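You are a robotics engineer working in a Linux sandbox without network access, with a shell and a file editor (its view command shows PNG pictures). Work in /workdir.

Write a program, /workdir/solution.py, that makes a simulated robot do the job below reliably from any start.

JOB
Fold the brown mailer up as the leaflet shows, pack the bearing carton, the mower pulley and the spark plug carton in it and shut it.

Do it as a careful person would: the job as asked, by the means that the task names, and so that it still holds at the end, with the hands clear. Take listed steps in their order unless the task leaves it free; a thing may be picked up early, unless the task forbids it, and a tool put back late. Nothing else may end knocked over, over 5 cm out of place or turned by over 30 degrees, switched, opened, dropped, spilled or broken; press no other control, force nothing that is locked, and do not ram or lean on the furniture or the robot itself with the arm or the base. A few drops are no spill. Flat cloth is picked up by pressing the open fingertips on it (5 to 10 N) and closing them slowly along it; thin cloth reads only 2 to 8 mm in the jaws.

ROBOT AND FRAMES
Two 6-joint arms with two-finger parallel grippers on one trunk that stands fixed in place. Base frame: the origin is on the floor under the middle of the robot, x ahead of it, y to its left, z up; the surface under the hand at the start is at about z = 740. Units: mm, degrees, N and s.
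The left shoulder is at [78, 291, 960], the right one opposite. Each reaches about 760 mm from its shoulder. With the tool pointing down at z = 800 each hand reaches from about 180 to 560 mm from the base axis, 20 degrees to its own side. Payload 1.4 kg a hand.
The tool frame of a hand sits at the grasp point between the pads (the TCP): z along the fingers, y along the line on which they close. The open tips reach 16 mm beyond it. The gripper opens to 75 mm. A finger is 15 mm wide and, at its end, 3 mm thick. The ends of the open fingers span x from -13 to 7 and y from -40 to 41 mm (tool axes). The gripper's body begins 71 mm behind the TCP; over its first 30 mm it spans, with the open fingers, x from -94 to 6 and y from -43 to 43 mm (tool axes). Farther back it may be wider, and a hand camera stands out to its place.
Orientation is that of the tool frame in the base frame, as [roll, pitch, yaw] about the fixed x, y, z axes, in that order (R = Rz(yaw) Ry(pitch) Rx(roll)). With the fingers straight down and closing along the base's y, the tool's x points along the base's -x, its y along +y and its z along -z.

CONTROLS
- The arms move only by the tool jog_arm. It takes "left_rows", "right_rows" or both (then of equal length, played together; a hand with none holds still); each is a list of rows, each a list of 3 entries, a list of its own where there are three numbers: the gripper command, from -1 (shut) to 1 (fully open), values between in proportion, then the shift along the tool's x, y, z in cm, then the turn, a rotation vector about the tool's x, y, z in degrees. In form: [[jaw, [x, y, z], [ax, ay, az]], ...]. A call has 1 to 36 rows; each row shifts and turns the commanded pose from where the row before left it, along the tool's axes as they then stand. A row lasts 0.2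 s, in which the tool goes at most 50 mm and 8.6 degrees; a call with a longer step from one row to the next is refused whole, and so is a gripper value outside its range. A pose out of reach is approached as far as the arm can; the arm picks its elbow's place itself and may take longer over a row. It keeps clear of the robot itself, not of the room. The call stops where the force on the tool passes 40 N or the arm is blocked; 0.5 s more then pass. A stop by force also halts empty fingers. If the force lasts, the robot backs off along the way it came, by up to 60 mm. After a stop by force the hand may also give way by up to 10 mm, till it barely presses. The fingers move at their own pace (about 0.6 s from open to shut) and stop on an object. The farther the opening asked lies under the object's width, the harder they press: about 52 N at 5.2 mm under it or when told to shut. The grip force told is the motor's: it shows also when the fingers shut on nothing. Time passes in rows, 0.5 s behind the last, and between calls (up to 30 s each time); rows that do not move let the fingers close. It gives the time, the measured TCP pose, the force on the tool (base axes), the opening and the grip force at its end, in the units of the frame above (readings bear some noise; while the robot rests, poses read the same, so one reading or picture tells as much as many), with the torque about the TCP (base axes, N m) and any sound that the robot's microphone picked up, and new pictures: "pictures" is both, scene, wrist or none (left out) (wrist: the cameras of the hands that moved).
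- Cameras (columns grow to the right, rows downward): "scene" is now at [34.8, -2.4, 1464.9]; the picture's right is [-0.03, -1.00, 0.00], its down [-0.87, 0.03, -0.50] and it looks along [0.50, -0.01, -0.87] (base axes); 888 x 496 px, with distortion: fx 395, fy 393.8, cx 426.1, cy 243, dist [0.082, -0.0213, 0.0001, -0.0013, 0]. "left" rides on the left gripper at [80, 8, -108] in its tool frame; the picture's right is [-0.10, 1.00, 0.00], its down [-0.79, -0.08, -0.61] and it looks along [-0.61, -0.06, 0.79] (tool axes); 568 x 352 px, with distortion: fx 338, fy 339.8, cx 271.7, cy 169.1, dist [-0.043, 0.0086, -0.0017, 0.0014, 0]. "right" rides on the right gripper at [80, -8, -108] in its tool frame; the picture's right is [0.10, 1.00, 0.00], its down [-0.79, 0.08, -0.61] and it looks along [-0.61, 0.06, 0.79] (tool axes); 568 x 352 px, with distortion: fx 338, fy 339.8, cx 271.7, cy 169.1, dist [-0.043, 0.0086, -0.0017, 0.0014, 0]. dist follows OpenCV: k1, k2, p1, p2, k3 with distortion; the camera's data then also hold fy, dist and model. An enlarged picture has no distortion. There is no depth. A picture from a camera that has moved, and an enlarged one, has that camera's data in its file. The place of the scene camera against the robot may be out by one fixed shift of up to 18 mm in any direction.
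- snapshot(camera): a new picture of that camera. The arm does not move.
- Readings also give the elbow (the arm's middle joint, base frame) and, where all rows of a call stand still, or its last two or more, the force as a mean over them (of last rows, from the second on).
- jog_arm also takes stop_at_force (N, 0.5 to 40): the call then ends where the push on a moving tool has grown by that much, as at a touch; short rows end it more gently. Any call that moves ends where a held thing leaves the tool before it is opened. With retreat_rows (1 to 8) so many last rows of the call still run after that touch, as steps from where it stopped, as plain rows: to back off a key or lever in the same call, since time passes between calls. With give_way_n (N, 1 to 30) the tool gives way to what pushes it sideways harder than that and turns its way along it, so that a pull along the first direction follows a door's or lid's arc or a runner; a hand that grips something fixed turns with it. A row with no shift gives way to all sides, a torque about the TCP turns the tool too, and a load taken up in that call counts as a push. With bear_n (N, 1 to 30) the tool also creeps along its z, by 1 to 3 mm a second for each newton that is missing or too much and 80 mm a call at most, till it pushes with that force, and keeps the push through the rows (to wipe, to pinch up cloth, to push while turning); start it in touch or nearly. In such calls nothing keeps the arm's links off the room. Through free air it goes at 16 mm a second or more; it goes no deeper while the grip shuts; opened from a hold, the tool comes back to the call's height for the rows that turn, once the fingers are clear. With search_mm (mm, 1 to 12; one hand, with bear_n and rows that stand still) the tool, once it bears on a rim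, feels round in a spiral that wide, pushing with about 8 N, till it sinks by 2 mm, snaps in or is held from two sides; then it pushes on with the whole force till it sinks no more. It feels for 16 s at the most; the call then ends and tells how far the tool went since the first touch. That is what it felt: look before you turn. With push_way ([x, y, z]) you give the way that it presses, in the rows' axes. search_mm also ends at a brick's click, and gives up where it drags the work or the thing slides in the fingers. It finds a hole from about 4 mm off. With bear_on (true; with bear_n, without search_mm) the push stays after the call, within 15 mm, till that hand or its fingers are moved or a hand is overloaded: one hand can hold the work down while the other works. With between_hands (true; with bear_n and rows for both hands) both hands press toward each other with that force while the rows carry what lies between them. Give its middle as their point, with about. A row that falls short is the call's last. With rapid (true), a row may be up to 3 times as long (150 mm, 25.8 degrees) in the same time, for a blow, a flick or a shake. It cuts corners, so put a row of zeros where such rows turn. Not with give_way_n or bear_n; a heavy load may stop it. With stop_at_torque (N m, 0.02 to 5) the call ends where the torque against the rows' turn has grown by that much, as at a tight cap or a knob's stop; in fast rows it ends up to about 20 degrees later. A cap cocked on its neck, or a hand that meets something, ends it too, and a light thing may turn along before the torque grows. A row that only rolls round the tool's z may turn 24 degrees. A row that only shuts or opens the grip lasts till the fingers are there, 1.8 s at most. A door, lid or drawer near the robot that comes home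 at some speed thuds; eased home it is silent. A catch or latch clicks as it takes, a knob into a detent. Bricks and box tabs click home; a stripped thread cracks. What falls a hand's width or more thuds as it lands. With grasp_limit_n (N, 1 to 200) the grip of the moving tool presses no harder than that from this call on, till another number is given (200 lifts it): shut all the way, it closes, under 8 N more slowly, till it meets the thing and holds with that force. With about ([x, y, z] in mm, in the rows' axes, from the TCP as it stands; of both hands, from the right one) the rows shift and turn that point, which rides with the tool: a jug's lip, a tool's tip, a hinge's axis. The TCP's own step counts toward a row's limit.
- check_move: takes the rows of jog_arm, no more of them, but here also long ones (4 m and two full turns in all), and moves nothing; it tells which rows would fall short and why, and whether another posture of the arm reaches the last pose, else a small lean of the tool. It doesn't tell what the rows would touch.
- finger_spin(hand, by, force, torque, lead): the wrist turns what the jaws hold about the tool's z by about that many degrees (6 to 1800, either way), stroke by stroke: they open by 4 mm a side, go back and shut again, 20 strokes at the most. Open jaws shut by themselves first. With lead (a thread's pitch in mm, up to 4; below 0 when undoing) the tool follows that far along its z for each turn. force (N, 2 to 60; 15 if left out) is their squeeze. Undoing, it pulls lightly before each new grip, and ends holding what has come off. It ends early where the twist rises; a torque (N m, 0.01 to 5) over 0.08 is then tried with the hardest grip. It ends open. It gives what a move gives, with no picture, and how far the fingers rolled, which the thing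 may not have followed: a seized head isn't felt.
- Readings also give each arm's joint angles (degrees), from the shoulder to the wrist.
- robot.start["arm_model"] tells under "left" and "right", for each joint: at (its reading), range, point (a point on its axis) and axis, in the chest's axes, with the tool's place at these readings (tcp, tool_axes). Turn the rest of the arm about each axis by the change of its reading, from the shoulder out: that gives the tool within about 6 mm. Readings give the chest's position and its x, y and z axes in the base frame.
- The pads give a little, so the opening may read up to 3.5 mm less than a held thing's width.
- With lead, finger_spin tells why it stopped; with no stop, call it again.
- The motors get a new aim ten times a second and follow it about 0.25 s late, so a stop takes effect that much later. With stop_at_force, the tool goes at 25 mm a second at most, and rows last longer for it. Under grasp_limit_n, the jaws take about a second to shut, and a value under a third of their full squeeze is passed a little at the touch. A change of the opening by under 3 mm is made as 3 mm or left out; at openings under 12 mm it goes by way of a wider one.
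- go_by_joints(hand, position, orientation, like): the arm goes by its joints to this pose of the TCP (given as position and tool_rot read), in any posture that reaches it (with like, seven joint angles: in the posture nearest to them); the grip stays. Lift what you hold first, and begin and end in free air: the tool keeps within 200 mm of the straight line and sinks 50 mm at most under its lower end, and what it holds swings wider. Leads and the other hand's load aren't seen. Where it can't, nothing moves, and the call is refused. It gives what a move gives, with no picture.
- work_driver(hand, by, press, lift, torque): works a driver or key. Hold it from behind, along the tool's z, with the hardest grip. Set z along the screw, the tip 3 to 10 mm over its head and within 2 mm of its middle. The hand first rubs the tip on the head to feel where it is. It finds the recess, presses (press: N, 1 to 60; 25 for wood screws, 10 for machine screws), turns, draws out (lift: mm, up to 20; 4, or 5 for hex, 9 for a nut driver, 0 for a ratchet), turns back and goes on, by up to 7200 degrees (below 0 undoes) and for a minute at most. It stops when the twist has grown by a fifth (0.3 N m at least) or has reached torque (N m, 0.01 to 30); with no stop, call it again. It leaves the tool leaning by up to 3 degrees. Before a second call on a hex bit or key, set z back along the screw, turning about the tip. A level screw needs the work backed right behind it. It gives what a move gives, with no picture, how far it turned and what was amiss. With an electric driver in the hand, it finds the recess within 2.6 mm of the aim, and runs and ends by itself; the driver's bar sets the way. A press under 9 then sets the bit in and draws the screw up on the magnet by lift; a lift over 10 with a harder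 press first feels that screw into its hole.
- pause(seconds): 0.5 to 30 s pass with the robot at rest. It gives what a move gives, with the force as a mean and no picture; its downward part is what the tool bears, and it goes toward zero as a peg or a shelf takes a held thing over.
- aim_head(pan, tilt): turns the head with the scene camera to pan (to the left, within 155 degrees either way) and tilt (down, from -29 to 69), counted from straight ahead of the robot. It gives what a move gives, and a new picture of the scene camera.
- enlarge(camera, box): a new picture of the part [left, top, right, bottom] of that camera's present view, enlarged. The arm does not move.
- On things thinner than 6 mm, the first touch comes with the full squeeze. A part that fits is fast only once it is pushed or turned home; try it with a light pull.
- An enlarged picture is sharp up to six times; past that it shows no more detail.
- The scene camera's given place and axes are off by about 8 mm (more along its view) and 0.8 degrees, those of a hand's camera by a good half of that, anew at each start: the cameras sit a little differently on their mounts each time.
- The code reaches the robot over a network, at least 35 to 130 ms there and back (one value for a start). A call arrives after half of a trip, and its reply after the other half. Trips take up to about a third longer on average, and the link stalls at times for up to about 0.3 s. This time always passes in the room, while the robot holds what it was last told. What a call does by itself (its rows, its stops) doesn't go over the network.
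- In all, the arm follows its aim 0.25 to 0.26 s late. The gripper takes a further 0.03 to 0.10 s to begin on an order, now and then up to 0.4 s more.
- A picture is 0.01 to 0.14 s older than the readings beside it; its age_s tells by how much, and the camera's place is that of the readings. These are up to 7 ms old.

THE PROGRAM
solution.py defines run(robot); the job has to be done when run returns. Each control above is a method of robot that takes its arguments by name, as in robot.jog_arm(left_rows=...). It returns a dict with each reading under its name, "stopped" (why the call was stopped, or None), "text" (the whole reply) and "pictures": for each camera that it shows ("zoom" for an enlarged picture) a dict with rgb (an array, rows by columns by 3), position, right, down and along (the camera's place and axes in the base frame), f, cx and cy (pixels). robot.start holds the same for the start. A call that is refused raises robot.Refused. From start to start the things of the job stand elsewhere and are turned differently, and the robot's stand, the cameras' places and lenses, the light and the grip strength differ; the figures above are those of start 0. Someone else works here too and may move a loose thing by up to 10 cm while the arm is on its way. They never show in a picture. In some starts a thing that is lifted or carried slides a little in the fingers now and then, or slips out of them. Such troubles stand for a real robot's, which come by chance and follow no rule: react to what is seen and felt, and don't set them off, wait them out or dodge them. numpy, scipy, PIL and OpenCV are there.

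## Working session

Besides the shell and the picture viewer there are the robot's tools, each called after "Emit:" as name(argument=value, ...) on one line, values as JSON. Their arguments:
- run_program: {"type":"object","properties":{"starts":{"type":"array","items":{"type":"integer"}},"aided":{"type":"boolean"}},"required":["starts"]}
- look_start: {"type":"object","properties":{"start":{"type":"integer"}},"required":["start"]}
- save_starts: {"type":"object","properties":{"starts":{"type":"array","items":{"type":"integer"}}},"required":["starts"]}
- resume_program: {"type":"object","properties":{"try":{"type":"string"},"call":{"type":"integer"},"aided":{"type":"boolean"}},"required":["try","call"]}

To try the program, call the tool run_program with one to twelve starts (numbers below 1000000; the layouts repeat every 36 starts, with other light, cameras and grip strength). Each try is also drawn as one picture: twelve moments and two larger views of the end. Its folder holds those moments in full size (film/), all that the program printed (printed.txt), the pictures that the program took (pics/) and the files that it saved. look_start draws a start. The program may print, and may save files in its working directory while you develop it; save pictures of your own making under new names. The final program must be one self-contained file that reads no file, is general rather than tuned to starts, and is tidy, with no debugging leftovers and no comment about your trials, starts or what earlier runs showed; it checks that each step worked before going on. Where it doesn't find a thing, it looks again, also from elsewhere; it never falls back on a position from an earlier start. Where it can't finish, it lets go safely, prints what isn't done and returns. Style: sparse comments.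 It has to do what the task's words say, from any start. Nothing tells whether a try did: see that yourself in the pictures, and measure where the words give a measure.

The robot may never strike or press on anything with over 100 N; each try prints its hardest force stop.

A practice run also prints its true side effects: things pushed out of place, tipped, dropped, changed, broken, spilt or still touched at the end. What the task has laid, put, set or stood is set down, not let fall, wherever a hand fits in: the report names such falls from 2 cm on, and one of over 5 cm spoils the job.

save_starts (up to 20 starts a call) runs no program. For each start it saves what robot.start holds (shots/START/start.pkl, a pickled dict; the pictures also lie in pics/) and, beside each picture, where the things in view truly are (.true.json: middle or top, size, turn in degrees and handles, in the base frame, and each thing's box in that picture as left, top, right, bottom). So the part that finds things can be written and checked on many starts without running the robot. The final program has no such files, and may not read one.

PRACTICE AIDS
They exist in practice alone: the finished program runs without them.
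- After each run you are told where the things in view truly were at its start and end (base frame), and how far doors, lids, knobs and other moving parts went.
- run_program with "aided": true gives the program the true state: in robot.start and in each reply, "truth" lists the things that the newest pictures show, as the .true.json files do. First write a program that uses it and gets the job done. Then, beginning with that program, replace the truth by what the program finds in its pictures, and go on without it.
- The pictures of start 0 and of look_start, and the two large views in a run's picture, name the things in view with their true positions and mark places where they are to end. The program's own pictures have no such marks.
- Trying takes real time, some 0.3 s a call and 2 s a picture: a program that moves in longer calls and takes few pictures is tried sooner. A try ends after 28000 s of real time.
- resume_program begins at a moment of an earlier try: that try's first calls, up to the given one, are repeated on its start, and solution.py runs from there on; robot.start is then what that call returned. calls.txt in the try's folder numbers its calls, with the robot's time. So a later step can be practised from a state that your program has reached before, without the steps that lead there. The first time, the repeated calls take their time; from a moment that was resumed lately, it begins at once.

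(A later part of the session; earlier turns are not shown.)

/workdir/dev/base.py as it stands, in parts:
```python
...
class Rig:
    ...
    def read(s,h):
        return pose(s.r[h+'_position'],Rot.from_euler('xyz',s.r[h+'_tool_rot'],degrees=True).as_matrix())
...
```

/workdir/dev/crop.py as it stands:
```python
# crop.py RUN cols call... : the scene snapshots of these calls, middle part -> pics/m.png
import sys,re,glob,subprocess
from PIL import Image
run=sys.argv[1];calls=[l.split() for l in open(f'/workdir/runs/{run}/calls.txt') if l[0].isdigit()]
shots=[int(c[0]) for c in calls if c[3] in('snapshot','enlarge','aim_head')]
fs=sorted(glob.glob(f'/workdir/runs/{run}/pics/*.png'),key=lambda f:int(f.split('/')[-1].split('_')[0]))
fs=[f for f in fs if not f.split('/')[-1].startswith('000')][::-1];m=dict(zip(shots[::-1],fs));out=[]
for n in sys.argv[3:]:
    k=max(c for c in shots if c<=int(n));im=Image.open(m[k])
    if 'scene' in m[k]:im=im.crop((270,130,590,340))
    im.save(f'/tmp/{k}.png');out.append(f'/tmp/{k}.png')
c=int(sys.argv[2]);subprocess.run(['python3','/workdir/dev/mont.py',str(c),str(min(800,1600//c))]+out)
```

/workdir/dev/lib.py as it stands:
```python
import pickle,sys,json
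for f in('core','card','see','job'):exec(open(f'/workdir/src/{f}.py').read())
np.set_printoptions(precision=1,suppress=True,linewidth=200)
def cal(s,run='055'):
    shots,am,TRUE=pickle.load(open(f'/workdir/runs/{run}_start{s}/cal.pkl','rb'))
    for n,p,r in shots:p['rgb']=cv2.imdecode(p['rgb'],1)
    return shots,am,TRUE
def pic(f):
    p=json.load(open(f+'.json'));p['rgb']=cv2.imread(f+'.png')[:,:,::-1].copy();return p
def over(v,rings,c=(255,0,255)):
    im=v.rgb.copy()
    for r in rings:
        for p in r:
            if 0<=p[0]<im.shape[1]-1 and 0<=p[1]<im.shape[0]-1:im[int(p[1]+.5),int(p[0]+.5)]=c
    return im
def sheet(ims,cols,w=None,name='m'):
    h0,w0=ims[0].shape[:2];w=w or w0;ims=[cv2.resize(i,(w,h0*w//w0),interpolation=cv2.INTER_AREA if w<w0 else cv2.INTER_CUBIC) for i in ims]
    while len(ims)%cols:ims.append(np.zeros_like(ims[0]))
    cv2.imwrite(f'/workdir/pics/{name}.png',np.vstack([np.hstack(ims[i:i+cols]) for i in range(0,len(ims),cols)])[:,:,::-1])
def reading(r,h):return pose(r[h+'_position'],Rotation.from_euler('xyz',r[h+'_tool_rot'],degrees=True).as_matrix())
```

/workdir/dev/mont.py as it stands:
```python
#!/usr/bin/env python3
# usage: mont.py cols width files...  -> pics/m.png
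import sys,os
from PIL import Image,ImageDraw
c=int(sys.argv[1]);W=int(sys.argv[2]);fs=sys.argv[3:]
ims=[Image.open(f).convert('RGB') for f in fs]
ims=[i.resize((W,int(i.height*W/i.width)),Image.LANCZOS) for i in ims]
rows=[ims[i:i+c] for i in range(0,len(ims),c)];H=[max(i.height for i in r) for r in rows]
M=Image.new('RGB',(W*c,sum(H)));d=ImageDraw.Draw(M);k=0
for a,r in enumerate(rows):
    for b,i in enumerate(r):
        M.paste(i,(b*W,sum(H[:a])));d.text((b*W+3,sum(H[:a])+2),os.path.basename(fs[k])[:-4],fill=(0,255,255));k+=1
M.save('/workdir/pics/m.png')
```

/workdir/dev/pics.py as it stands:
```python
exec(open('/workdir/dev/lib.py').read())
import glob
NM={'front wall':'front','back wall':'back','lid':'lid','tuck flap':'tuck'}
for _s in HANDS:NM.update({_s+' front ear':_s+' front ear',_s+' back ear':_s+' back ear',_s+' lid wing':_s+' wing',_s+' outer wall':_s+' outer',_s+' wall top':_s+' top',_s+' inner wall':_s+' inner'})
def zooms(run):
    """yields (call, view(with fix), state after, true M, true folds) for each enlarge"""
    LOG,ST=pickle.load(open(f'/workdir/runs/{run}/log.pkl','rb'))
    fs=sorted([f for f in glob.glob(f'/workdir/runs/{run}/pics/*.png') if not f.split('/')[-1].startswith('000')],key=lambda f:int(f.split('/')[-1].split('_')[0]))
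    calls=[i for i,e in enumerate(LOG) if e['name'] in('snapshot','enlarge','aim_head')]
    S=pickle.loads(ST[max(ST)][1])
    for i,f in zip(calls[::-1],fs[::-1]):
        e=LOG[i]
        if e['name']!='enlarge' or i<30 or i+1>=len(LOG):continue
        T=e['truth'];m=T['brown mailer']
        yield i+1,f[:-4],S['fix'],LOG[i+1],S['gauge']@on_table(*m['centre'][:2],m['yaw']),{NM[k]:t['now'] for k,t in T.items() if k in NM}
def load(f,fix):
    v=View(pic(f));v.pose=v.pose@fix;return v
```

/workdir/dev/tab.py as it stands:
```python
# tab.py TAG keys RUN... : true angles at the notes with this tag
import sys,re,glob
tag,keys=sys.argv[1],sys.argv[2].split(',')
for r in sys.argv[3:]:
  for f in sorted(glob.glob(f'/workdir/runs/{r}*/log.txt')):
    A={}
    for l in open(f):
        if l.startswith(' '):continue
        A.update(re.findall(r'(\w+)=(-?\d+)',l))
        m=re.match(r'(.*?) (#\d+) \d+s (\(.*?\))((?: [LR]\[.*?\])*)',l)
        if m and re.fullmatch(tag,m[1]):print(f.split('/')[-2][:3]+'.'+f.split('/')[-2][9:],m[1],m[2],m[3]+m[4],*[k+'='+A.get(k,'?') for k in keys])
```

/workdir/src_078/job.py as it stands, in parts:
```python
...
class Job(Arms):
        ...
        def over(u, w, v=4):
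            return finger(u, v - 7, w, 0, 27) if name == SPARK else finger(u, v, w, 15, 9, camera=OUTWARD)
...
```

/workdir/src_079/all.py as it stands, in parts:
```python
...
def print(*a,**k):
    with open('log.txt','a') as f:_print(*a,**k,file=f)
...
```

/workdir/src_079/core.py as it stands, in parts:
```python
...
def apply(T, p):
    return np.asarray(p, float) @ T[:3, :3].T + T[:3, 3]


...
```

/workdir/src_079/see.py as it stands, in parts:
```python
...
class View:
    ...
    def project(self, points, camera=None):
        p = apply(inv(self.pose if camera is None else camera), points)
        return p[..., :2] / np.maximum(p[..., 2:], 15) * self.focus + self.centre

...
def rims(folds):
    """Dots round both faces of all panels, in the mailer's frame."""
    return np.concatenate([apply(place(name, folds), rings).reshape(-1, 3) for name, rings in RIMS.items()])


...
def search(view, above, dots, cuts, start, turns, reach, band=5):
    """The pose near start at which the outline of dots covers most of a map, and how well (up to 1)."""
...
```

View /workdir/pics/m.png

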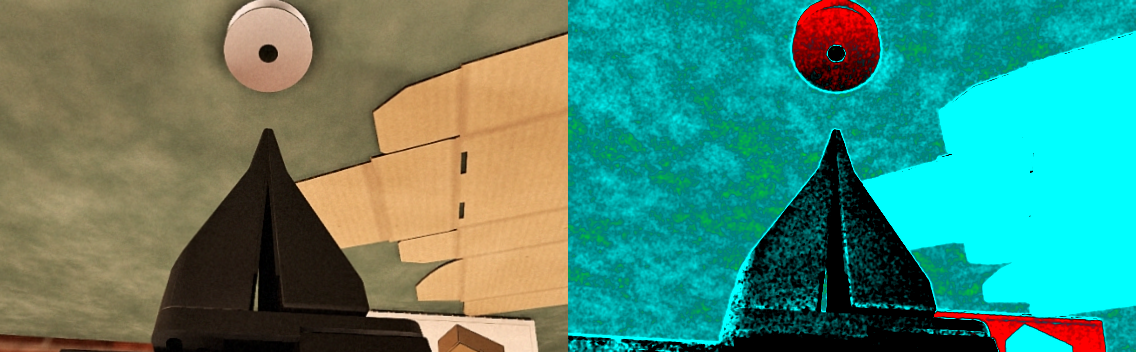

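```bash
cd /workdir; cat > /tmp/t.py <<'E'
exec(open('/workdir/dev/lib.py').read())
import glob
rows=[]
ds=sorted(glob.glob('/workdir/shots/*/pics'))+sorted(glob.glob('/workdir/runs/079_*/pics'))
for d in ds:
  for cam in('scene','left','right'):
    rgb=cv2.imread(f'{d}/000_{cam}.png')[:,:,::-1]
    r,g,b=cv2.split(np.log(cv2.GaussianBlur(rgb.astype(np.float32),(0,0),.7)+8))
    green=(r-g<.02)&(g-b>.05)&(g>3.9)
    old=[np.median(c[green]) for c in(r-g,g-b,g)] if green.sum()>2000 else [9,9,9]
    c=(g-b>.05)&(g>3.9);low=np.percentile((r-g)[c],5);gr=c&(r-g<low+.12)
    new=[np.median(x[gr]) for x in(r-g,g-b,g)]
    rows.append((new[0],d.split('/')[3]+' '+cam,np.round(old,2),np.round(new,2),round(low,2),gr.sum()))
np.set_printoptions(precision=2)
rows.sort(key=lambda r:r[0])
for r in rows[:5]+rows[-14:]:print(*r[1:])
a=np.array([r[3] for r in rows]);print(a.mean(0),a.std(0),a.min(0),a.max(0))
E
python3 /tmp/t.py
```

```text
079_start40 scene [-0.15  0.13  5.01] [-0.15  0.13  5.01] -0.17 75449
079_start40 left [-0.14  0.13  4.92] [-0.14  0.13  4.92] -0.17 85137
13 scene [-0.13  0.17  5.  ] [-0.14  0.17  4.98] -0.14 46348
079_start40 right [-0.13  0.12  5.06] [-0.13  0.12  5.06] -0.15 56267
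13 right [-0.13  0.18  4.98] [-0.13  0.18  4.99] -0.15 82035
079_start52 scene [-0.03  0.23  4.94] [-0.02  0.22  5.01] -0.05 121193
079_start51 left [-0.02  0.28  4.86] [-0.02  0.28  4.87] -0.04 73459
079_start45 scene [-0.03  0.16  4.89] [-0.01  0.15  4.95] -0.04 70647
0 right [-0.01  0.22  4.97] [-0.01  0.22  4.97] -0.03 58550
7 right [-0.01  0.25  4.98] [-0.01  0.25  4.98] -0.03 61989
079_start52 left [-0.01  0.24  4.79] [-0.01  0.24  4.84] -0.04 114648
079_start51 scene [-0.03  0.25  5.06] [0.01 0.23 5.15] -0.03 91678
3 scene [-0.02  0.25  4.82] [0.01 0.23 4.9 ] -0.03 114248
7 scene [-0.03  0.26  4.95] [0.03 0.13 5.19] -0.04 143799
079_start46 scene [-0.04  0.27  4.67] [0.04 0.12 4.83] -0.04 105626
18 scene [-0.03  0.25  4.77] [0.05 0.12 5.17] -0.03 98759
1 left [9 9 9] [0.06 0.27 4.73] 0.04 83346
14 scene [-0.    0.27  4.79] [0.07 0.13 5.18] -0.01 96166
079_start51 right [9 9 9] [0.08 0.32 4.86] 0.06 80650
[-0.06  0.19  4.84] [0.04 0.04 0.14] [-0.15  0.1   4.55] [0.08 0.32 5.19]
```

```bash
cd /workdir; cat > /tmp/t.py <<'E'
exec(open('/workdir/dev/lib.py').read())
import glob
np.set_printoptions(precision=2)
def both(f):
    rgb=cv2.imread(f)[:,:,::-1]
    r,g,b=cv2.split(np.log(cv2.GaussianBlur(rgb.astype(np.float32),(0,0),.7)+8))
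    green=(r-g<.02)&(g-b>.05)&(g>3.9)
    old=[np.median(c[green]) for c in(r-g,g-b,g)] if green.sum()>2000 else [9,9,9]
    c=(np.abs(g-b-.24)<.21)&(g>3.9)&(r-g<.18);d=r-g-.5*(g-b)
    gr=c&(d<np.percentile(d[c],10)+.08)
    return old,[np.median(x[gr]) for x in(r-g,g-b,g)],gr.sum()
for run in('079_start51','079_start40','079_start46','079_start52','078_start18','078_start1','079_start50'):
  for cam in('scene','zoom','left','right'):
    fs=sorted(glob.glob(f'/workdir/runs/{run}/pics/*_{cam}.png'));fs=fs[::max(1,len(fs)//14)]
    x=[both(f) for f in fs];o=np.array([a[0] for a in x]);n=np.array([a[1] for a in x])
    print(run,cam,'old',np.median(o,0),np.ptp(o,axis=0),'new',np.median(n,0),np.ptp(n,axis=0),min(a[2] for a in x))
E
python3 /tmp/t.py
```

```text
079_start51 scene old [-0.03  0.25  5.06] [0. 0. 0.] new [-0.03  0.26  5.05] [0.01 0.   0.01] 50325
079_start51 zoom old [-0.03  0.25  5.05] [0.   0.   0.01] new [-0.04  0.26  5.05] [0.   0.   0.01] 216602
079_start51 left old [-0.01  0.28  4.85] [0.02 0.02 0.31] new [-0.01  0.28  4.84] [0.02 0.02 0.3 ] 27806
079_start51 right old [9. 9. 9.] [0 0 0] new [0.07 0.33 4.87] [0.01 0.02 0.21] 20553
079_start40 scene old [-0.15  0.13  4.99] [0.01 0.01 0.13] new [-0.15  0.13  5.  ] [0.01 0.01 0.13] 63723
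079_start40 zoom old [-0.16  0.13  5.05] [0.01 0.01 0.12] new [-0.16  0.13  5.06] [0.01 0.01 0.13] 142749
079_start40 left old [-0.13  0.13  4.97] [0.02 0.02 0.22] new [-0.13  0.13  4.97] [0.02 0.02 0.22] 32385
079_start40 right old [-0.13  0.12  5.02] [0.02 0.01 0.28] new [-0.13  0.12  5.02] [0.02 0.01 0.29] 22340
079_start46 scene old [-0.04  0.27  4.69] [0.01 0.01 0.07] new [-0.04  0.27  4.69] [0.01 0.01 0.07] 48525
079_start46 zoom old [-0.04  0.27  4.7 ] [0.01 0.01 0.08] new [-0.04  0.27  4.7 ] [0.01 0.01 0.08] 170896
079_start46 left old [-0.07  0.24  4.78] [0.02 0.02 0.37] new [-0.08  0.24  4.78] [0.02 0.02 0.37] 26134
079_start46 right old [-0.08  0.25  4.72] [0.02 0.02 0.3 ] new [-0.08  0.26  4.71] [0.01 0.02 0.29] 15606
079_start52 scene old [-0.03  0.23  4.94] [0.01 0.01 0.06] new [-0.04  0.23  4.9 ] [0.   0.01 0.07] 57570
079_start52 zoom old [-0.04  0.24  4.88] [0.01 0.01 0.09] new [-0.04  0.24  4.88] [0.01 0.01 0.08] 175059
079_start52 left old [-0.02  0.25  4.8 ] [0.02 0.02 0.34] new [-0.02  0.25  4.8 ] [0.02 0.02 0.34] 18509
079_start52 right old [-0.06  0.23  4.94] [0.01 0.02 0.17] new [-0.06  0.23  4.92] [0.01 0.02 0.17] 18239
078_start18 scene old [-0.03  0.25  4.77] [0.   0.01 0.07] new [-0.03  0.25  4.77] [0.   0.01 0.07] 45611
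078_start18 zoom old [-0.03  0.26  4.74] [0.   0.01 0.08] new [-0.03  0.26  4.74] [0.   0.01 0.08] 168050
078_start18 left old [-0.07  0.22  4.75] [0.04 0.04 0.28] new [-0.08  0.22  4.72] [0.03 0.04 0.33] 24567
078_start18 right old [-0.03  0.24  4.67] [0.01 0.02 0.26] new [-0.03  0.24  4.67] [0.01 0.02 0.26] 19075
078_start1 scene old [-0.07  0.19  4.82] [0.   0.01 0.04] new [-0.07  0.19  4.82] [0.   0.01 0.05] 52169
078_start1 zoom old [-0.07  0.19  4.81] [0.01 0.01 0.09] new [-0.07  0.19  4.81] [0.01 0.01 0.09] 135767
078_start1 left old [9. 9. 9.] [0 0 0] new [0.06 0.27 4.73] [0.02 0.01 0.14] 17676
078_start1 right old [-0.06  0.2   4.84] [0.01 0.01 0.22] new [-0.06  0.21  4.83] [0.01 0.01 0.2 ] 28761
079_start50 scene old [-0.08  0.2   4.88] [0.01 0.01 0.04] new [-0.08  0.21  4.82] [0.   0.   0.06] 49006
079_start50 zoom old [-0.08  0.21  4.82] [0.01 0.   0.06] new [-0.09  0.21  4.82] [0.01 0.   0.06] 174653
079_start50 left old [-0.06  0.22  4.87] [0.02 0.02 0.2 ] new [-0.06  0.22  4.87] [0.02 0.02 0.2 ] 22017
079_start50 right old [-0.09  0.19  4.7 ] [0.01 0.01 0.18] new [-0.09  0.19  4.69] [0.01 0.02 0.25] 16873
```

```bash
cd /workdir; for s in 39 40 42 43 45 46 49 50 52 53 55; do f=runs/079_start$s/log.txt; echo "== $s $(head -1 $f | cut -c1-9) sq$(grep -c '^squeeze ' $f) pinch$(grep -c '^pinch' $f) miss$(grep -c '^missed' $f) flip$(grep -c '^flipped' $f) ear$(grep -c '^ear' $f) tilt$(grep -c '^tilt' $f) sqd$(grep -c '^squeezed' $f) iron$(grep -c '^ironed' $f) got$(grep -c '^got' $f) again$(grep -c '^again' $f) prs$(grep -c '^pressed' $f) things$(grep -c things $f) low$(grep '^  saw' $f | awk '$4<0.55' | wc -l) | $(tail -1 $f)"; [ $s != 55 ] && grep '>>' $f | grep -v 'heard: click' | cut -c1-110 | sort | uniq -c | sort -rn | head -6; done
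```

```text
== 39 cal 0.95  sq5 pinch2 miss0 flip4 ear4 tilt5 sqd4 iron2 got3 again0 prs1 things3 low1 |   items spark 2,-7,12 bearing -40,6,11 mower 44,3,11
      2  >> stopped in row 10 (right hand): the held thing left the tool
      1  >> stopped in row 7 (right hand): the held thing left the tool
      1  >> stopped in row 6 (left hand): the held thing left the tool
      1  >> stopped in row 3 (right hand): the held thing left the tool
      1  >> stopped in row 2 (left hand): the held thing left the tool
      1  >> left hand OOR: row 1 (row 1: the arm can't take that pose from this posture; short by 0.0 mm and 3.0 degre
== 40 cal 0.94  sq4 pinch2 miss0 flip4 ear4 tilt4 sqd4 iron2 got4 again0 prs1 things3 low7 |   items spark 2,-7,12 bearing -46,6,11 mower 47,-1,11
      3  >> stopped in row 10 (left hand): the held thing left the tool
      1  >> the left forearm leant on something, up to 8 N
      1  >> stopped in row 8 (left hand): the held thing left the tool
== 42 cal 0.96  sq6 pinch2 miss0 flip4 ear4 tilt5 sqd3 iron2 got3 again0 prs1 things4 low8 |   items spark 0,-6,12 bearing -43,5,11 mower 43,6,11
      2  >> stopped in row 10 (left hand): the held thing left the tool
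      1  >> stopped in row 6 (left hand): the held thing left the tool
== 43 cal 0.95  sq4 pinch2 miss0 flip4 ear4 tilt4 sqd5 iron2 got3 again0 prs1 things4 low2 |   items spark 0,-12,12 bearing -44,1,11 mower 43,-1,11
      2  >> stopped in row 8 (left hand): the held thing left the tool
      1  >> stopped in row 10 (right hand): the held thing left the tool
== 45 cal 0.95  sq5 pinch2 miss0 flip4 ear4 tilt4 sqd3 iron2 got3 again0 prs1 things4 low0 |   items spark 0,-6,12 bearing -45,6,11 mower 41,5,11
      2  >> stopped in row 4 (right hand): the held thing left the tool
      1  >> stopped in row 9 (right hand): the held thing left the tool
      1  >> stopped in row 4 (left hand): the held thing left the tool
      1  >> stopped in row 2 (right hand): the held thing left the tool
      1  >> stopped in row 2 (left hand): the held thing left the tool
      1  >> stopped in row 12 (left hand): the force on the tool passed its limit at 40 N (the readings are from after
== 46 cal 0.95  sq4 pinch2 miss0 flip4 ear4 tilt4 sqd4 iron2 got3 again0 prs1 things4 low1 |   items spark -1,-4,12 bearing -42,3,11 mower 44,3,11
      1  >> stopped in row 4 (right hand): the held thing left the tool
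      1  >> stopped in row 10 (right hand): the held thing left the tool
      1  >> left hand OOR: row 16 (row 16: joint 6 at its end; short by 9.0 mm and 0.0 degrees)
== 49 cal 0.94  sq6 pinch2 miss0 flip4 ear4 tilt4 sqd4 iron2 got3 again0 prs1 things4 low3 |   items spark 0,-4,12 bearing -46,4,11 mower 45,5,11
      2  >> stopped in row 10 (right hand): the held thing left the tool
      1  >> stopped in row 4 (left hand): the held thing left the tool
      1  >> stopped in row 2 (left hand): the held thing left the tool
      1  >> stopped in row 1 (left hand): the held thing left the tool
== 50 cal 0.91  sq5 pinch2 miss0 flip4 ear4 tilt4 sqd3 iron2 got3 again0 prs1 things4 low1 |   items spark 0,-8,12 bearing -48,6,11 mower 43,3,11
      1  >> stopped in row 6 (right hand): the held thing left the tool
      1  >> stopped in row 4 (left hand): the held thing left the tool
      1  >> stopped in row 3 (left hand): the held thing left the tool
      1  >> stopped in row 2 (left hand): the held thing left the tool
      1  >> stopped in row 10 (right hand): the held thing left the tool
      1  >> stopped in row 10 (left hand): the held thing left the tool
== 52 cal 0.92  sq5 pinch2 miss0 flip4 ear4 tilt4 sqd4 iron2 got3 again0 prs1 things4 low6 |   items spark -1,-4,12 bearing -44,4,11 mower 40,4,11
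      2  >> stopped in row 10 (right hand): the held thing left the tool
== 53 cal 0.93  sq4 pinch2 miss0 flip4 ear4 tilt4 sqd3 iron2 got3 again0 prs1 things4 low4 |   items spark 2,-1,12 bearing -45,7,11 mower 43,4,11
      1  >> stopped in row 6 (right hand): the held thing left the tool
      1  >> stopped in row 6 (left hand): the held thing left the tool
      1  >> stopped in row 4 (right hand): the held thing left the tool
      1  >> stopped in row 10 (right hand): the held thing left the tool
== 55 cal 0.92  sq4 pinch2 miss0 flip4 ear4 tilt4 sqd3 iron2 got16 again0 prs0 things3 low1 |   items spark -453,-113,9 bearing -483,123,8 mower 421,33,8
```

```bash
cd /workdir; python3 dev/tab.py 2>&1 | head -3; for k in slid down pressed bent; do for s in 39 40 42 45 49 53; do grep "^$k " runs/079_start$s/log.txt | cut -d' ' -f1,4- | cut -c1-100 | tr '\n' ';'; echo; done; done | cut -c1-220; grep -h '  at ' runs/079_start{39,40,42,43,45,46,49,50,52,53}/log.txt | awk '$4<100{printf "%s%s ",$2,$4}'
```

```text
Traceback (most recent call last):
  File "/workdir/dev/tab.py", line 3, in <module>
    tag,keys=sys.argv[1],sys.argv[2].split(',')
slid (0,0,0,0/0) L[3,-3,19 e3,0,5 w29];slid (0,0,0,0/0) L[-41,6,13 e1,2,4 w54];slid (0,0,0,-1/0) R[46,5,12 e4,1,2 w54];
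slid (-1,0,0,0/0) L[1,-2,12 e1,1,2 w29];slid (-5,-4,0,-4/0) L[-48,7,13 e-5,3,3 w54];slid (-1,1,0,0/0) R[44,5,13 e2,1,1 w52];
slid (0,1,0,-1/0) L[2,-3,20 e2,0,4 w29];slid (0,1,0,-1/0) L[-40,4,14 e2,0,0 w54];slid (0,1,0,-1/0) R[46,2,11 e4,-2,-1 w53];
slid (-1,0,1,0/0) L[1,-4,13 e2,-1,4 w29];slid (-1,-1,1,1/0) L[-41,5,21 e1,1,6 w54];slid (0,0,1,0/0) R[47,2,11 e5,-2,1 w53];
slid (0,1,0,0/0) L[4,-2,19 e4,1,4 w29];slid (0,1,0,0/0) L[-42,6,17 e0,2,1 w54];slid (0,0,0,0/0) R[45,5,12 e3,1,2 w52];
slid (0,0,0,0/0) L[1,-3,18 e1,0,2 w29];slid (0,0,0,0/0) L[-41,5,15 e1,1,1 w54];slid (0,0,0,0/0) R[45,4,11 e3,0,0 w53];
down (0,0,0,0/0) L[1,-3,13 e3,1,5 w29];down (0,0,0,0/0) L[-42,6,12 e1,4,9 w54];down (0,0,0,-1/0) R[46,4,9 e8,1,5 w54];
down (-1,0,0,0/0) L[1,-3,7 e2,1,3 w29];down (-5,-4,0,-4/0) L[-46,7,13 e-10,6,10 w54];down (-1,1,0,0/0) R[43,5,11 e3,2,6 w52];
down (0,1,0,-1/0) L[1,-2,15 e3,1,4 w29];down (0,1,0,-1/0) L[-41,5,14 e3,1,6 w54];down (0,1,0,-1/0) R[41,5,8 e3,-1,2 w52];
down (-1,0,1,0/0) L[2,-3,7 e3,-1,3 w29];down (-1,-1,1,1/0) L[-40,4,16 e2,2,8 w54];down (0,0,0,0/0) R[43,5,11 e5,-1,7 w53];
down (0,1,0,0/0) L[1,-3,13 e5,2,4 w29];down (0,1,0,0/0) L[-42,5,17 e1,2,6 w54];down (0,0,0,0/0) R[43,6,12 e4,2,8 w52];
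down (0,0,0,0/0) L[2,-2,15 e3,1,5 w29];down (0,0,0,0/0) L[-42,5,13 e1,2,6 w54];down (0,0,0,0/0) R[43,6,10 e3,2,6 w53];
pressed (0,1,0,0/0) L[-41,-48,63 e34,18,35 w0] R[42,13,63 e-18,16,28 w0];
pressed (-1,1,0,0/0) L[-42,-44,63 e36,22,40 w0] R[39,14,65 e-18,16,32 w0];
pressed (1,0,0,-1/0) L[-42,-46,62 e38,20,39 w0] R[42,14,64 e-14,16,29 w0];
pressed (0,0,0,0/0) L[-41,-47,62 e35,20,38 w0] R[41,14,66 e-18,18,31 w0];
pressed (0,0,0,0/0) L[-41,-46,64 e35,21,39 w0] R[43,13,66 e-16,16,28 w0];
pressed (-1,0,0,0/0) L[-42,-47,61 e33,20,36 w0] R[42,14,66 e-18,17,28 w0];
bent (1,-1,2,2/1) L[-60,-5,113 e-11,48,16 w7] R[18,-12,119 e7,-37,-26 w75] tuck=115;
bent (1,2,0,12/0) L[-55,-10,107 e-12,33,11 w8] R[24,-9,121 e11,-33,-20 w75] tuck=115;
bent (1,2,0,6/0) L[-55,-13,112 e-10,45,18 w7] R[18,-10,122 e8,-37,-25 w75] tuck=115;
bent (-1,3,0,4/0) L[-56,-4,109 e-12,49,16 w7] R[15,-11,120 e4,-35,-24 w75] tuck=115;
bent (2,1,0,4/0) L[-54,-6,111 e-10,47,16 w7] R[18,-10,119 e8,-35,-25 w75] tuck=115;
bent (-3,-1,0,2/0) L[-60,-8,111 e-13,46,15 w7] R[16,-13,117 e6,-36,-26 w75] tuck=115;
s18 s19 b67 s19 b67 m72 s17 s16 s16 b75 s16 b75 m70 s16 s17 b71 s16 b71 m69 s18 s19 b72 s17 b72 m68 s17 s19 b72 s17 b73 m69 s16 s17 b71 s16 b71 m68 s15 s17 b73 s17 b73 m72 s17 s17 b75 s17 b75 m72 s16 s18 b69 s17 b71 m67 s18 s19 b73 s19 b73 m71 
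```

```bash
cd /workdir; grep -B6 -A4 'forearm leant' runs/079_start40/log.txt | cut -c1-150; echo; grep -B3 -A3 'passed its limit' runs/079_start45/log.txt | cut -c1-170; echo; grep -A8 -m1 '^got' runs/079_start40/log.txt | cut -c1-150; grep -c . runs/079_start40/log.txt; grep -B1 -A1 'saw' runs/079_start42/log.txt | awk '$1=="saw" && $4<0.55{print p; print} {p=$0}' | cut -c1-140
```

```text
got #552 806s (-1,-46,0,0/0) L[-393,-4,3 e2,1,-2 w54]
  saw 435,-2,-91 e1,42,0 0.50
  saw 435,-2,-91 e1,42,0 0.50
  saw 435,-2,-91 e1,42,0 0.50
over #563 819s (-5,-31,1,-4/0) L[-59,3,89 e-1,-1,-1 w54]
  saw 415,2,-95 e1,11,1 0.40
 >> the left forearm leant on something, up to 8 N
slid #568 823s (-5,-4,0,-4/0) L[-48,7,13 e-5,3,3 w54]
down #570 824s (-5,-4,0,-4/0) L[-46,7,13 e-10,6,10 w54]
  items spark 1,-3,12 bearing -45,10,11 mower 470,89,8
  saw 411,6,-98 e2,-1,0 0.71

== making room #66 75s (0,0,0,0/0)
  saw 410,-24,-114 e0,0,0 1.00
  saw 416,-3,-107 e0,0,0 0.99
 >> stopped in row 12 (left hand): the force on the tool passed its limit at 40 N (the readings are from after the stop)
  saw 413,2,-104 e0,0,0 0.99
  saw 407,2,-102 e0,0,-1 1.00
  saw 401,3,-101 e0,0,0 1.00

got #499 749s (-1,0,0,0/0) L[-470,-69,3 e3,0,-2 w29]
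  saw 393,-1,-91 e1,0,0 0.70
over #505 757s (-1,0,0,0/0) L[-1,-4,91 e-1,-1,1 w29]
  saw 393,-1,-91 e1,0,0 0.48
slid #510 761s (-1,0,0,0/0) L[1,-2,12 e1,1,2 w29]
down #512 762s (-1,0,0,0/0) L[1,-3,7 e2,1,3 w29]
  items spark 1,-3,12 bearing -456,61,8 mower 470,49,8
  saw 393,-1,-91 e1,0,0 0.55
  saw 393,-1,-91 e1,0,0 0.55
269
press #447 733s (1,1,1,0/0) L[-230,-3,16 e-2,2,4 w0] R[108,4,21 e-41,49,33 w9] li=4 lo=8 lt=5 rt=82
  saw 393,-1,-90 e-1,-1,0 0.46
roll #455 745s (1,1,0,0/0) L[-84,-15,55 e-13,9,0 w56] lt=83
  saw 394,-1,-90 e0,-1,0 0.53
roll #459 750s (1,1,0,0/0) L[-83,-15,41 e-28,-3,0 w43] li=28 lt=100
  saw 394,-2,-90 e0,-1,0 0.46
roll #463 754s (0,1,0,0/0) L[-86,-11,25 e-17,0,3 w43] li=43
  saw 394,-2,-90 e0,0,0 0.47
open #479 774s (2,1,0,-1/0) L[-100,-7,92 e4,-4,-3 w30] li=100 lt=80
  saw 395,-4,-90 e-1,-1,1 0.54
  saw 395,-4,-90 e-1,-1,1 0.54
  saw 395,-4,-90 e-1,-1,1 0.54
  saw 395,-5,-90 e0,-1,1 0.83
  saw 394,-4,-90 e0,-1,1 0.46
over #529 832s (0,1,0,-1/0) L[1,-2,91 e1,1,1 w29]
  saw 394,-4,-90 e0,-1,1 0.48
```

```bash
cd /workdir; sed -n '/^down #512/,/== packing/p' runs/079_start40/log.txt | cut -c1-150 | head -50; python3 dev/crop.py 079_start40 4 531 545 552 563
```

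```text
down #512 762s (-1,0,0,0/0) L[1,-3,7 e2,1,3 w29]
  items spark 1,-3,12 bearing -456,61,8 mower 470,49,8
  saw 393,-1,-91 e1,0,0 0.55
  saw 393,-1,-91 e1,0,0 0.55
  saw 393,-1,-91 e1,0,0 0.55
  inside s 0.77
  at s 1,-4 17
  inside b 0.16
  spot b 464,456 0.49
  at b -454,66 491
  eye b 0,3 0.56 0.84
got #532 782s (-1,0,0,0/0) L[-456,65,5 e1,-1,0 w54]
 >> stopped in row 8 (left hand): the held thing left the tool
  items spark 1,-3,12 bearing -395,38,8 mower 470,49,8
  saw 393,-1,-91 e1,0,0 0.47
  saw 439,-2,-91 e1,46,0 0.63
  inside s 0.47
  spot s 392,0 0.84
  at s 1,-44 16
  inside b 0.09
  spot b 440,396 0.62
  at b -395,-7 433
  eye b 3,0 0.59 0.88
got #552 806s (-1,-46,0,0/0) L[-393,-4,3 e2,1,-2 w54]
  saw 435,-2,-91 e1,42,0 0.50
  saw 435,-2,-91 e1,42,0 0.50
  saw 435,-2,-91 e1,42,0 0.50
over #563 819s (-5,-31,1,-4/0) L[-59,3,89 e-1,-1,-1 w54]
  saw 415,2,-95 e1,11,1 0.40
 >> the left forearm leant on something, up to 8 N
slid #568 823s (-5,-4,0,-4/0) L[-48,7,13 e-5,3,3 w54]
down #570 824s (-5,-4,0,-4/0) L[-46,7,13 e-10,6,10 w54]
  items spark 1,-3,12 bearing -45,10,11 mower 470,89,8
  saw 411,6,-98 e2,-1,0 0.71
  inside s 0.70
  at s 0,-3 16
  inside b 0.75
  at b -47,11 75
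  inside m 0.23
  spot m 432,-472 0.76
  at m 466,85 493
  eye m 0,-4 0.77 1.00
got #585 843s (-2,1,0,0/0) R[473,85,4 e2,-1,-1 w52]
  saw 411,6,-98 e2,-1,0 0.74
over #591 851s (-2,1,0,0/0) R[59,3,89 e0,-1,-1 w52]
  saw 411,6,-98 e1,-1,0 0.57
slid #596 855s (-1,1,0,0/0) R[44,5,13 e2,1,1 w52]
down #598 856s (-1,1,0,0/0) R[43,5,11 e3,2,6 w52]
  items spark 1,-3,12 bearing -45,10,11 mower 44,7,11
  saw 411,6,-98 e2,-1,0 0.75
```

```bash
cd /workdir; cat > /tmp/t.py <<'E'
exec(open('/workdir/dev/pics.py').read())
ims=[]
for run,calls in(('079_start40',range(536,543)),('079_start42',range(515,531))):
  k=0
  for i,f,fix,e,M,F in sorted(zooms(run),key=lambda z:z[0]):
    if i in calls and 'zoom' in f:
        v=load(f,fix)
        if v.focus[0]<1000:continue
        print(i,f[-12:],v.focus,v.rgb.shape,{k:round(a) for k,a in e['folds'].items()},{k:round(a) for k,a in F.items()})
        ims+=[over(v,[v.project(apply(M,rims(e['folds'])))]),np.uint8(np.dstack([v.card,v.behind,v.pale])*255)];break
sheet(ims,2,800)
E
python3 /tmp/t.py
```

```text
542 ics/569_zoom [1264. 1264.] (498, 888, 3) {'left back ear': 86, 'right back ear': 86, 'back': 110, 'lid': -2, 'tuck': -20, 'left wing': 140, 'right wing': 148, 'left front ear': 86, 'right front ear': 86, 'front': 88, 'right outer': 90, 'right top': 85, 'right inner': 95, 'left outer': 90, 'left top': 85, 'left inner': 95} {'left front ear': 90, 'right inner': 87, 'left inner': 86, 'left top': 94, 'right top': 92, 'left outer': 90, 'right back ear': 90, 'right outer': 90, 'right wing': 0, 'front': 89, 'right front ear': 90, 'back': 89, 'left back ear': 90, 'lid': -1, 'left wing': 0, 'tuck': 0}
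```

```bash
cd /workdir; cat > /tmp/t.py <<'E'
exec(open('/workdir/dev/pics.py').read())
ims=[]
for run,calls in(('079_start40',[542]),('079_start42',range(500,531))):
  for i,f,fix,e,M,F in sorted(zooms(run),key=lambda z:z[0]):
    if i in calls and 'zoom' in f:
        v=load(f,fix)
        if v.focus[0]<1000:continue
        print(i,f[-12:],v.focus)
        ims+=[over(v,[v.project(apply(M,rims(F)))]),np.uint8(np.dstack([v.card,v.behind,v.pale])*255)];break
sheet(ims,2,800)
E
python3 /tmp/t.py
```

```text
542 ics/569_zoom [1264. 1264.]
501 ics/534_zoom [1085.8 1085.8]
```

View /workdir/pics/m.png

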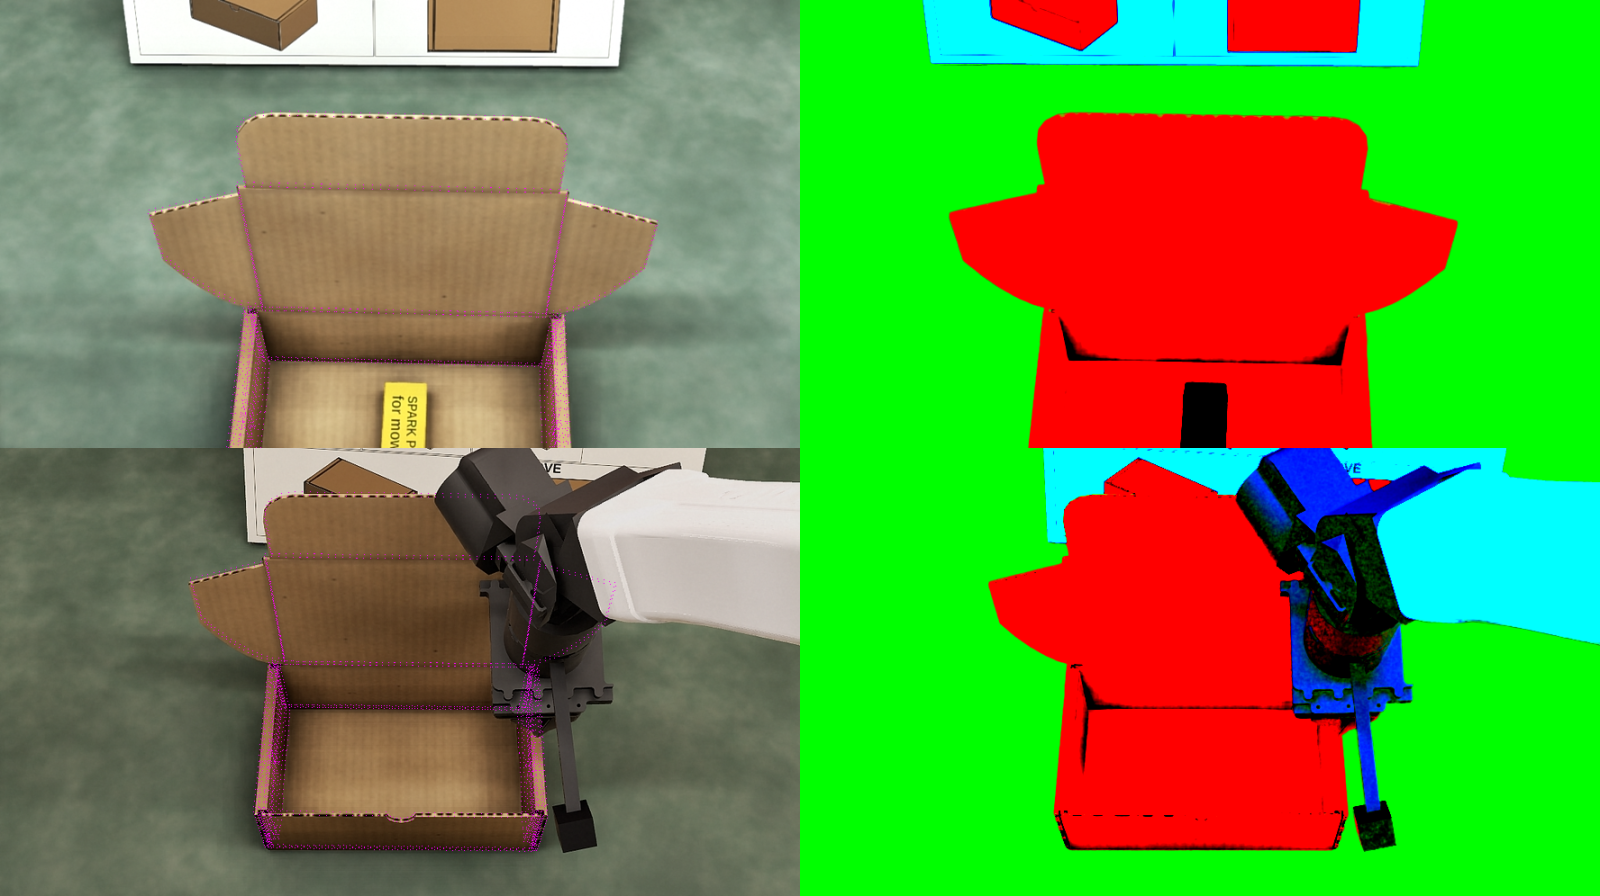

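```bash
cd /workdir; cat > /tmp/t.py <<'E'
exec(open('/workdir/dev/pics.py').read())
import re
for run in [f'079_start{s}' for s in(39,40,42,43,45,46,49,50,52,53)]+[f'078_start{s}' for s in (0,1,2,5,8,11,12,18)]:
    LOG,ST=pickle.load(open(f'/workdir/runs/{run}/log.pkl','rb'));L=open(f'/workdir/runs/{run}/log.txt').read()
    tags={int(m[2]):m[1] for m in re.finditer(r'^(.*?) #(\d+)',L,re.M)};o=run;prev={}
    end=int(re.search(r'== packing #(\d+)',L)[1])
    for i,e in enumerate(LOG[:end]):
        for n in('back','lid','tuck','left wing','right wing'):
            a=e['folds'].get(n,0)
            if abs(a-prev.get(n,0))>9 and n!='back':o+=' %s:%s=%.0f'%(tags[max(k for k in tags if k<=i+1)][-5:]+str(i),n[:1]+n.split()[-1][0],a);prev[n]=a
    print(o)
E
python3 /tmp/t.py | cut -c1-420
```

```text
079_start39 roll404:rw=148 over536:tt=-20 over536:lw=148 got563:lw=-19 got563:rw=-19 over568:lw=132 over568:rw=-8 over598:lw=-8 over598:rw=93
079_start40 roll379:rw=148 over506:tt=-20 over506:lw=140 got543:lw=21 got543:rw=20 over564:rw=3 down577:lw=-8 got588:rw=-6
079_start42 over559:lw=92 over589:lw=-1 over589:rw=91
079_start43 over535:lw=148 down548:lw=-1 over564:rw=148 cking577:rw=-2
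079_start45
079_start46 apex474:lw=148 apex479:lw=-3
079_start49 over578:lw=148 down591:lw=-2 over607:rw=148
079_start50 roll405:rw=132  side432:rw=-2 over563:lw=91 over593:lw=-2 over593:rw=91
079_start52 over574:rw=116
079_start53 far170:rw=-10 open405:rw=140  side417:rw=-11
078_start0 roll445:lw=140 apex478:lw=-2 over547:lw=92 over571:lw=-2 over571:rw=148
078_start1
078_start2
078_start5 roll448:lw=108 apex478:lw=-2
078_start8 far171:lw=-10 open415:rw=148 over516:lw=132 over546:rw=-19 got567:lw=-11 got567:rw=-2
078_start11 open406:rw=140  side419:rw=-2
078_start12 far223:rw=-9 roll516:lw=148 apex550:lw=-2 over603:lw=91 over629:lw=-2 over629:rw=148
078_start18 over562:lw=91 over587:lw=-2 over587:rw=148
```

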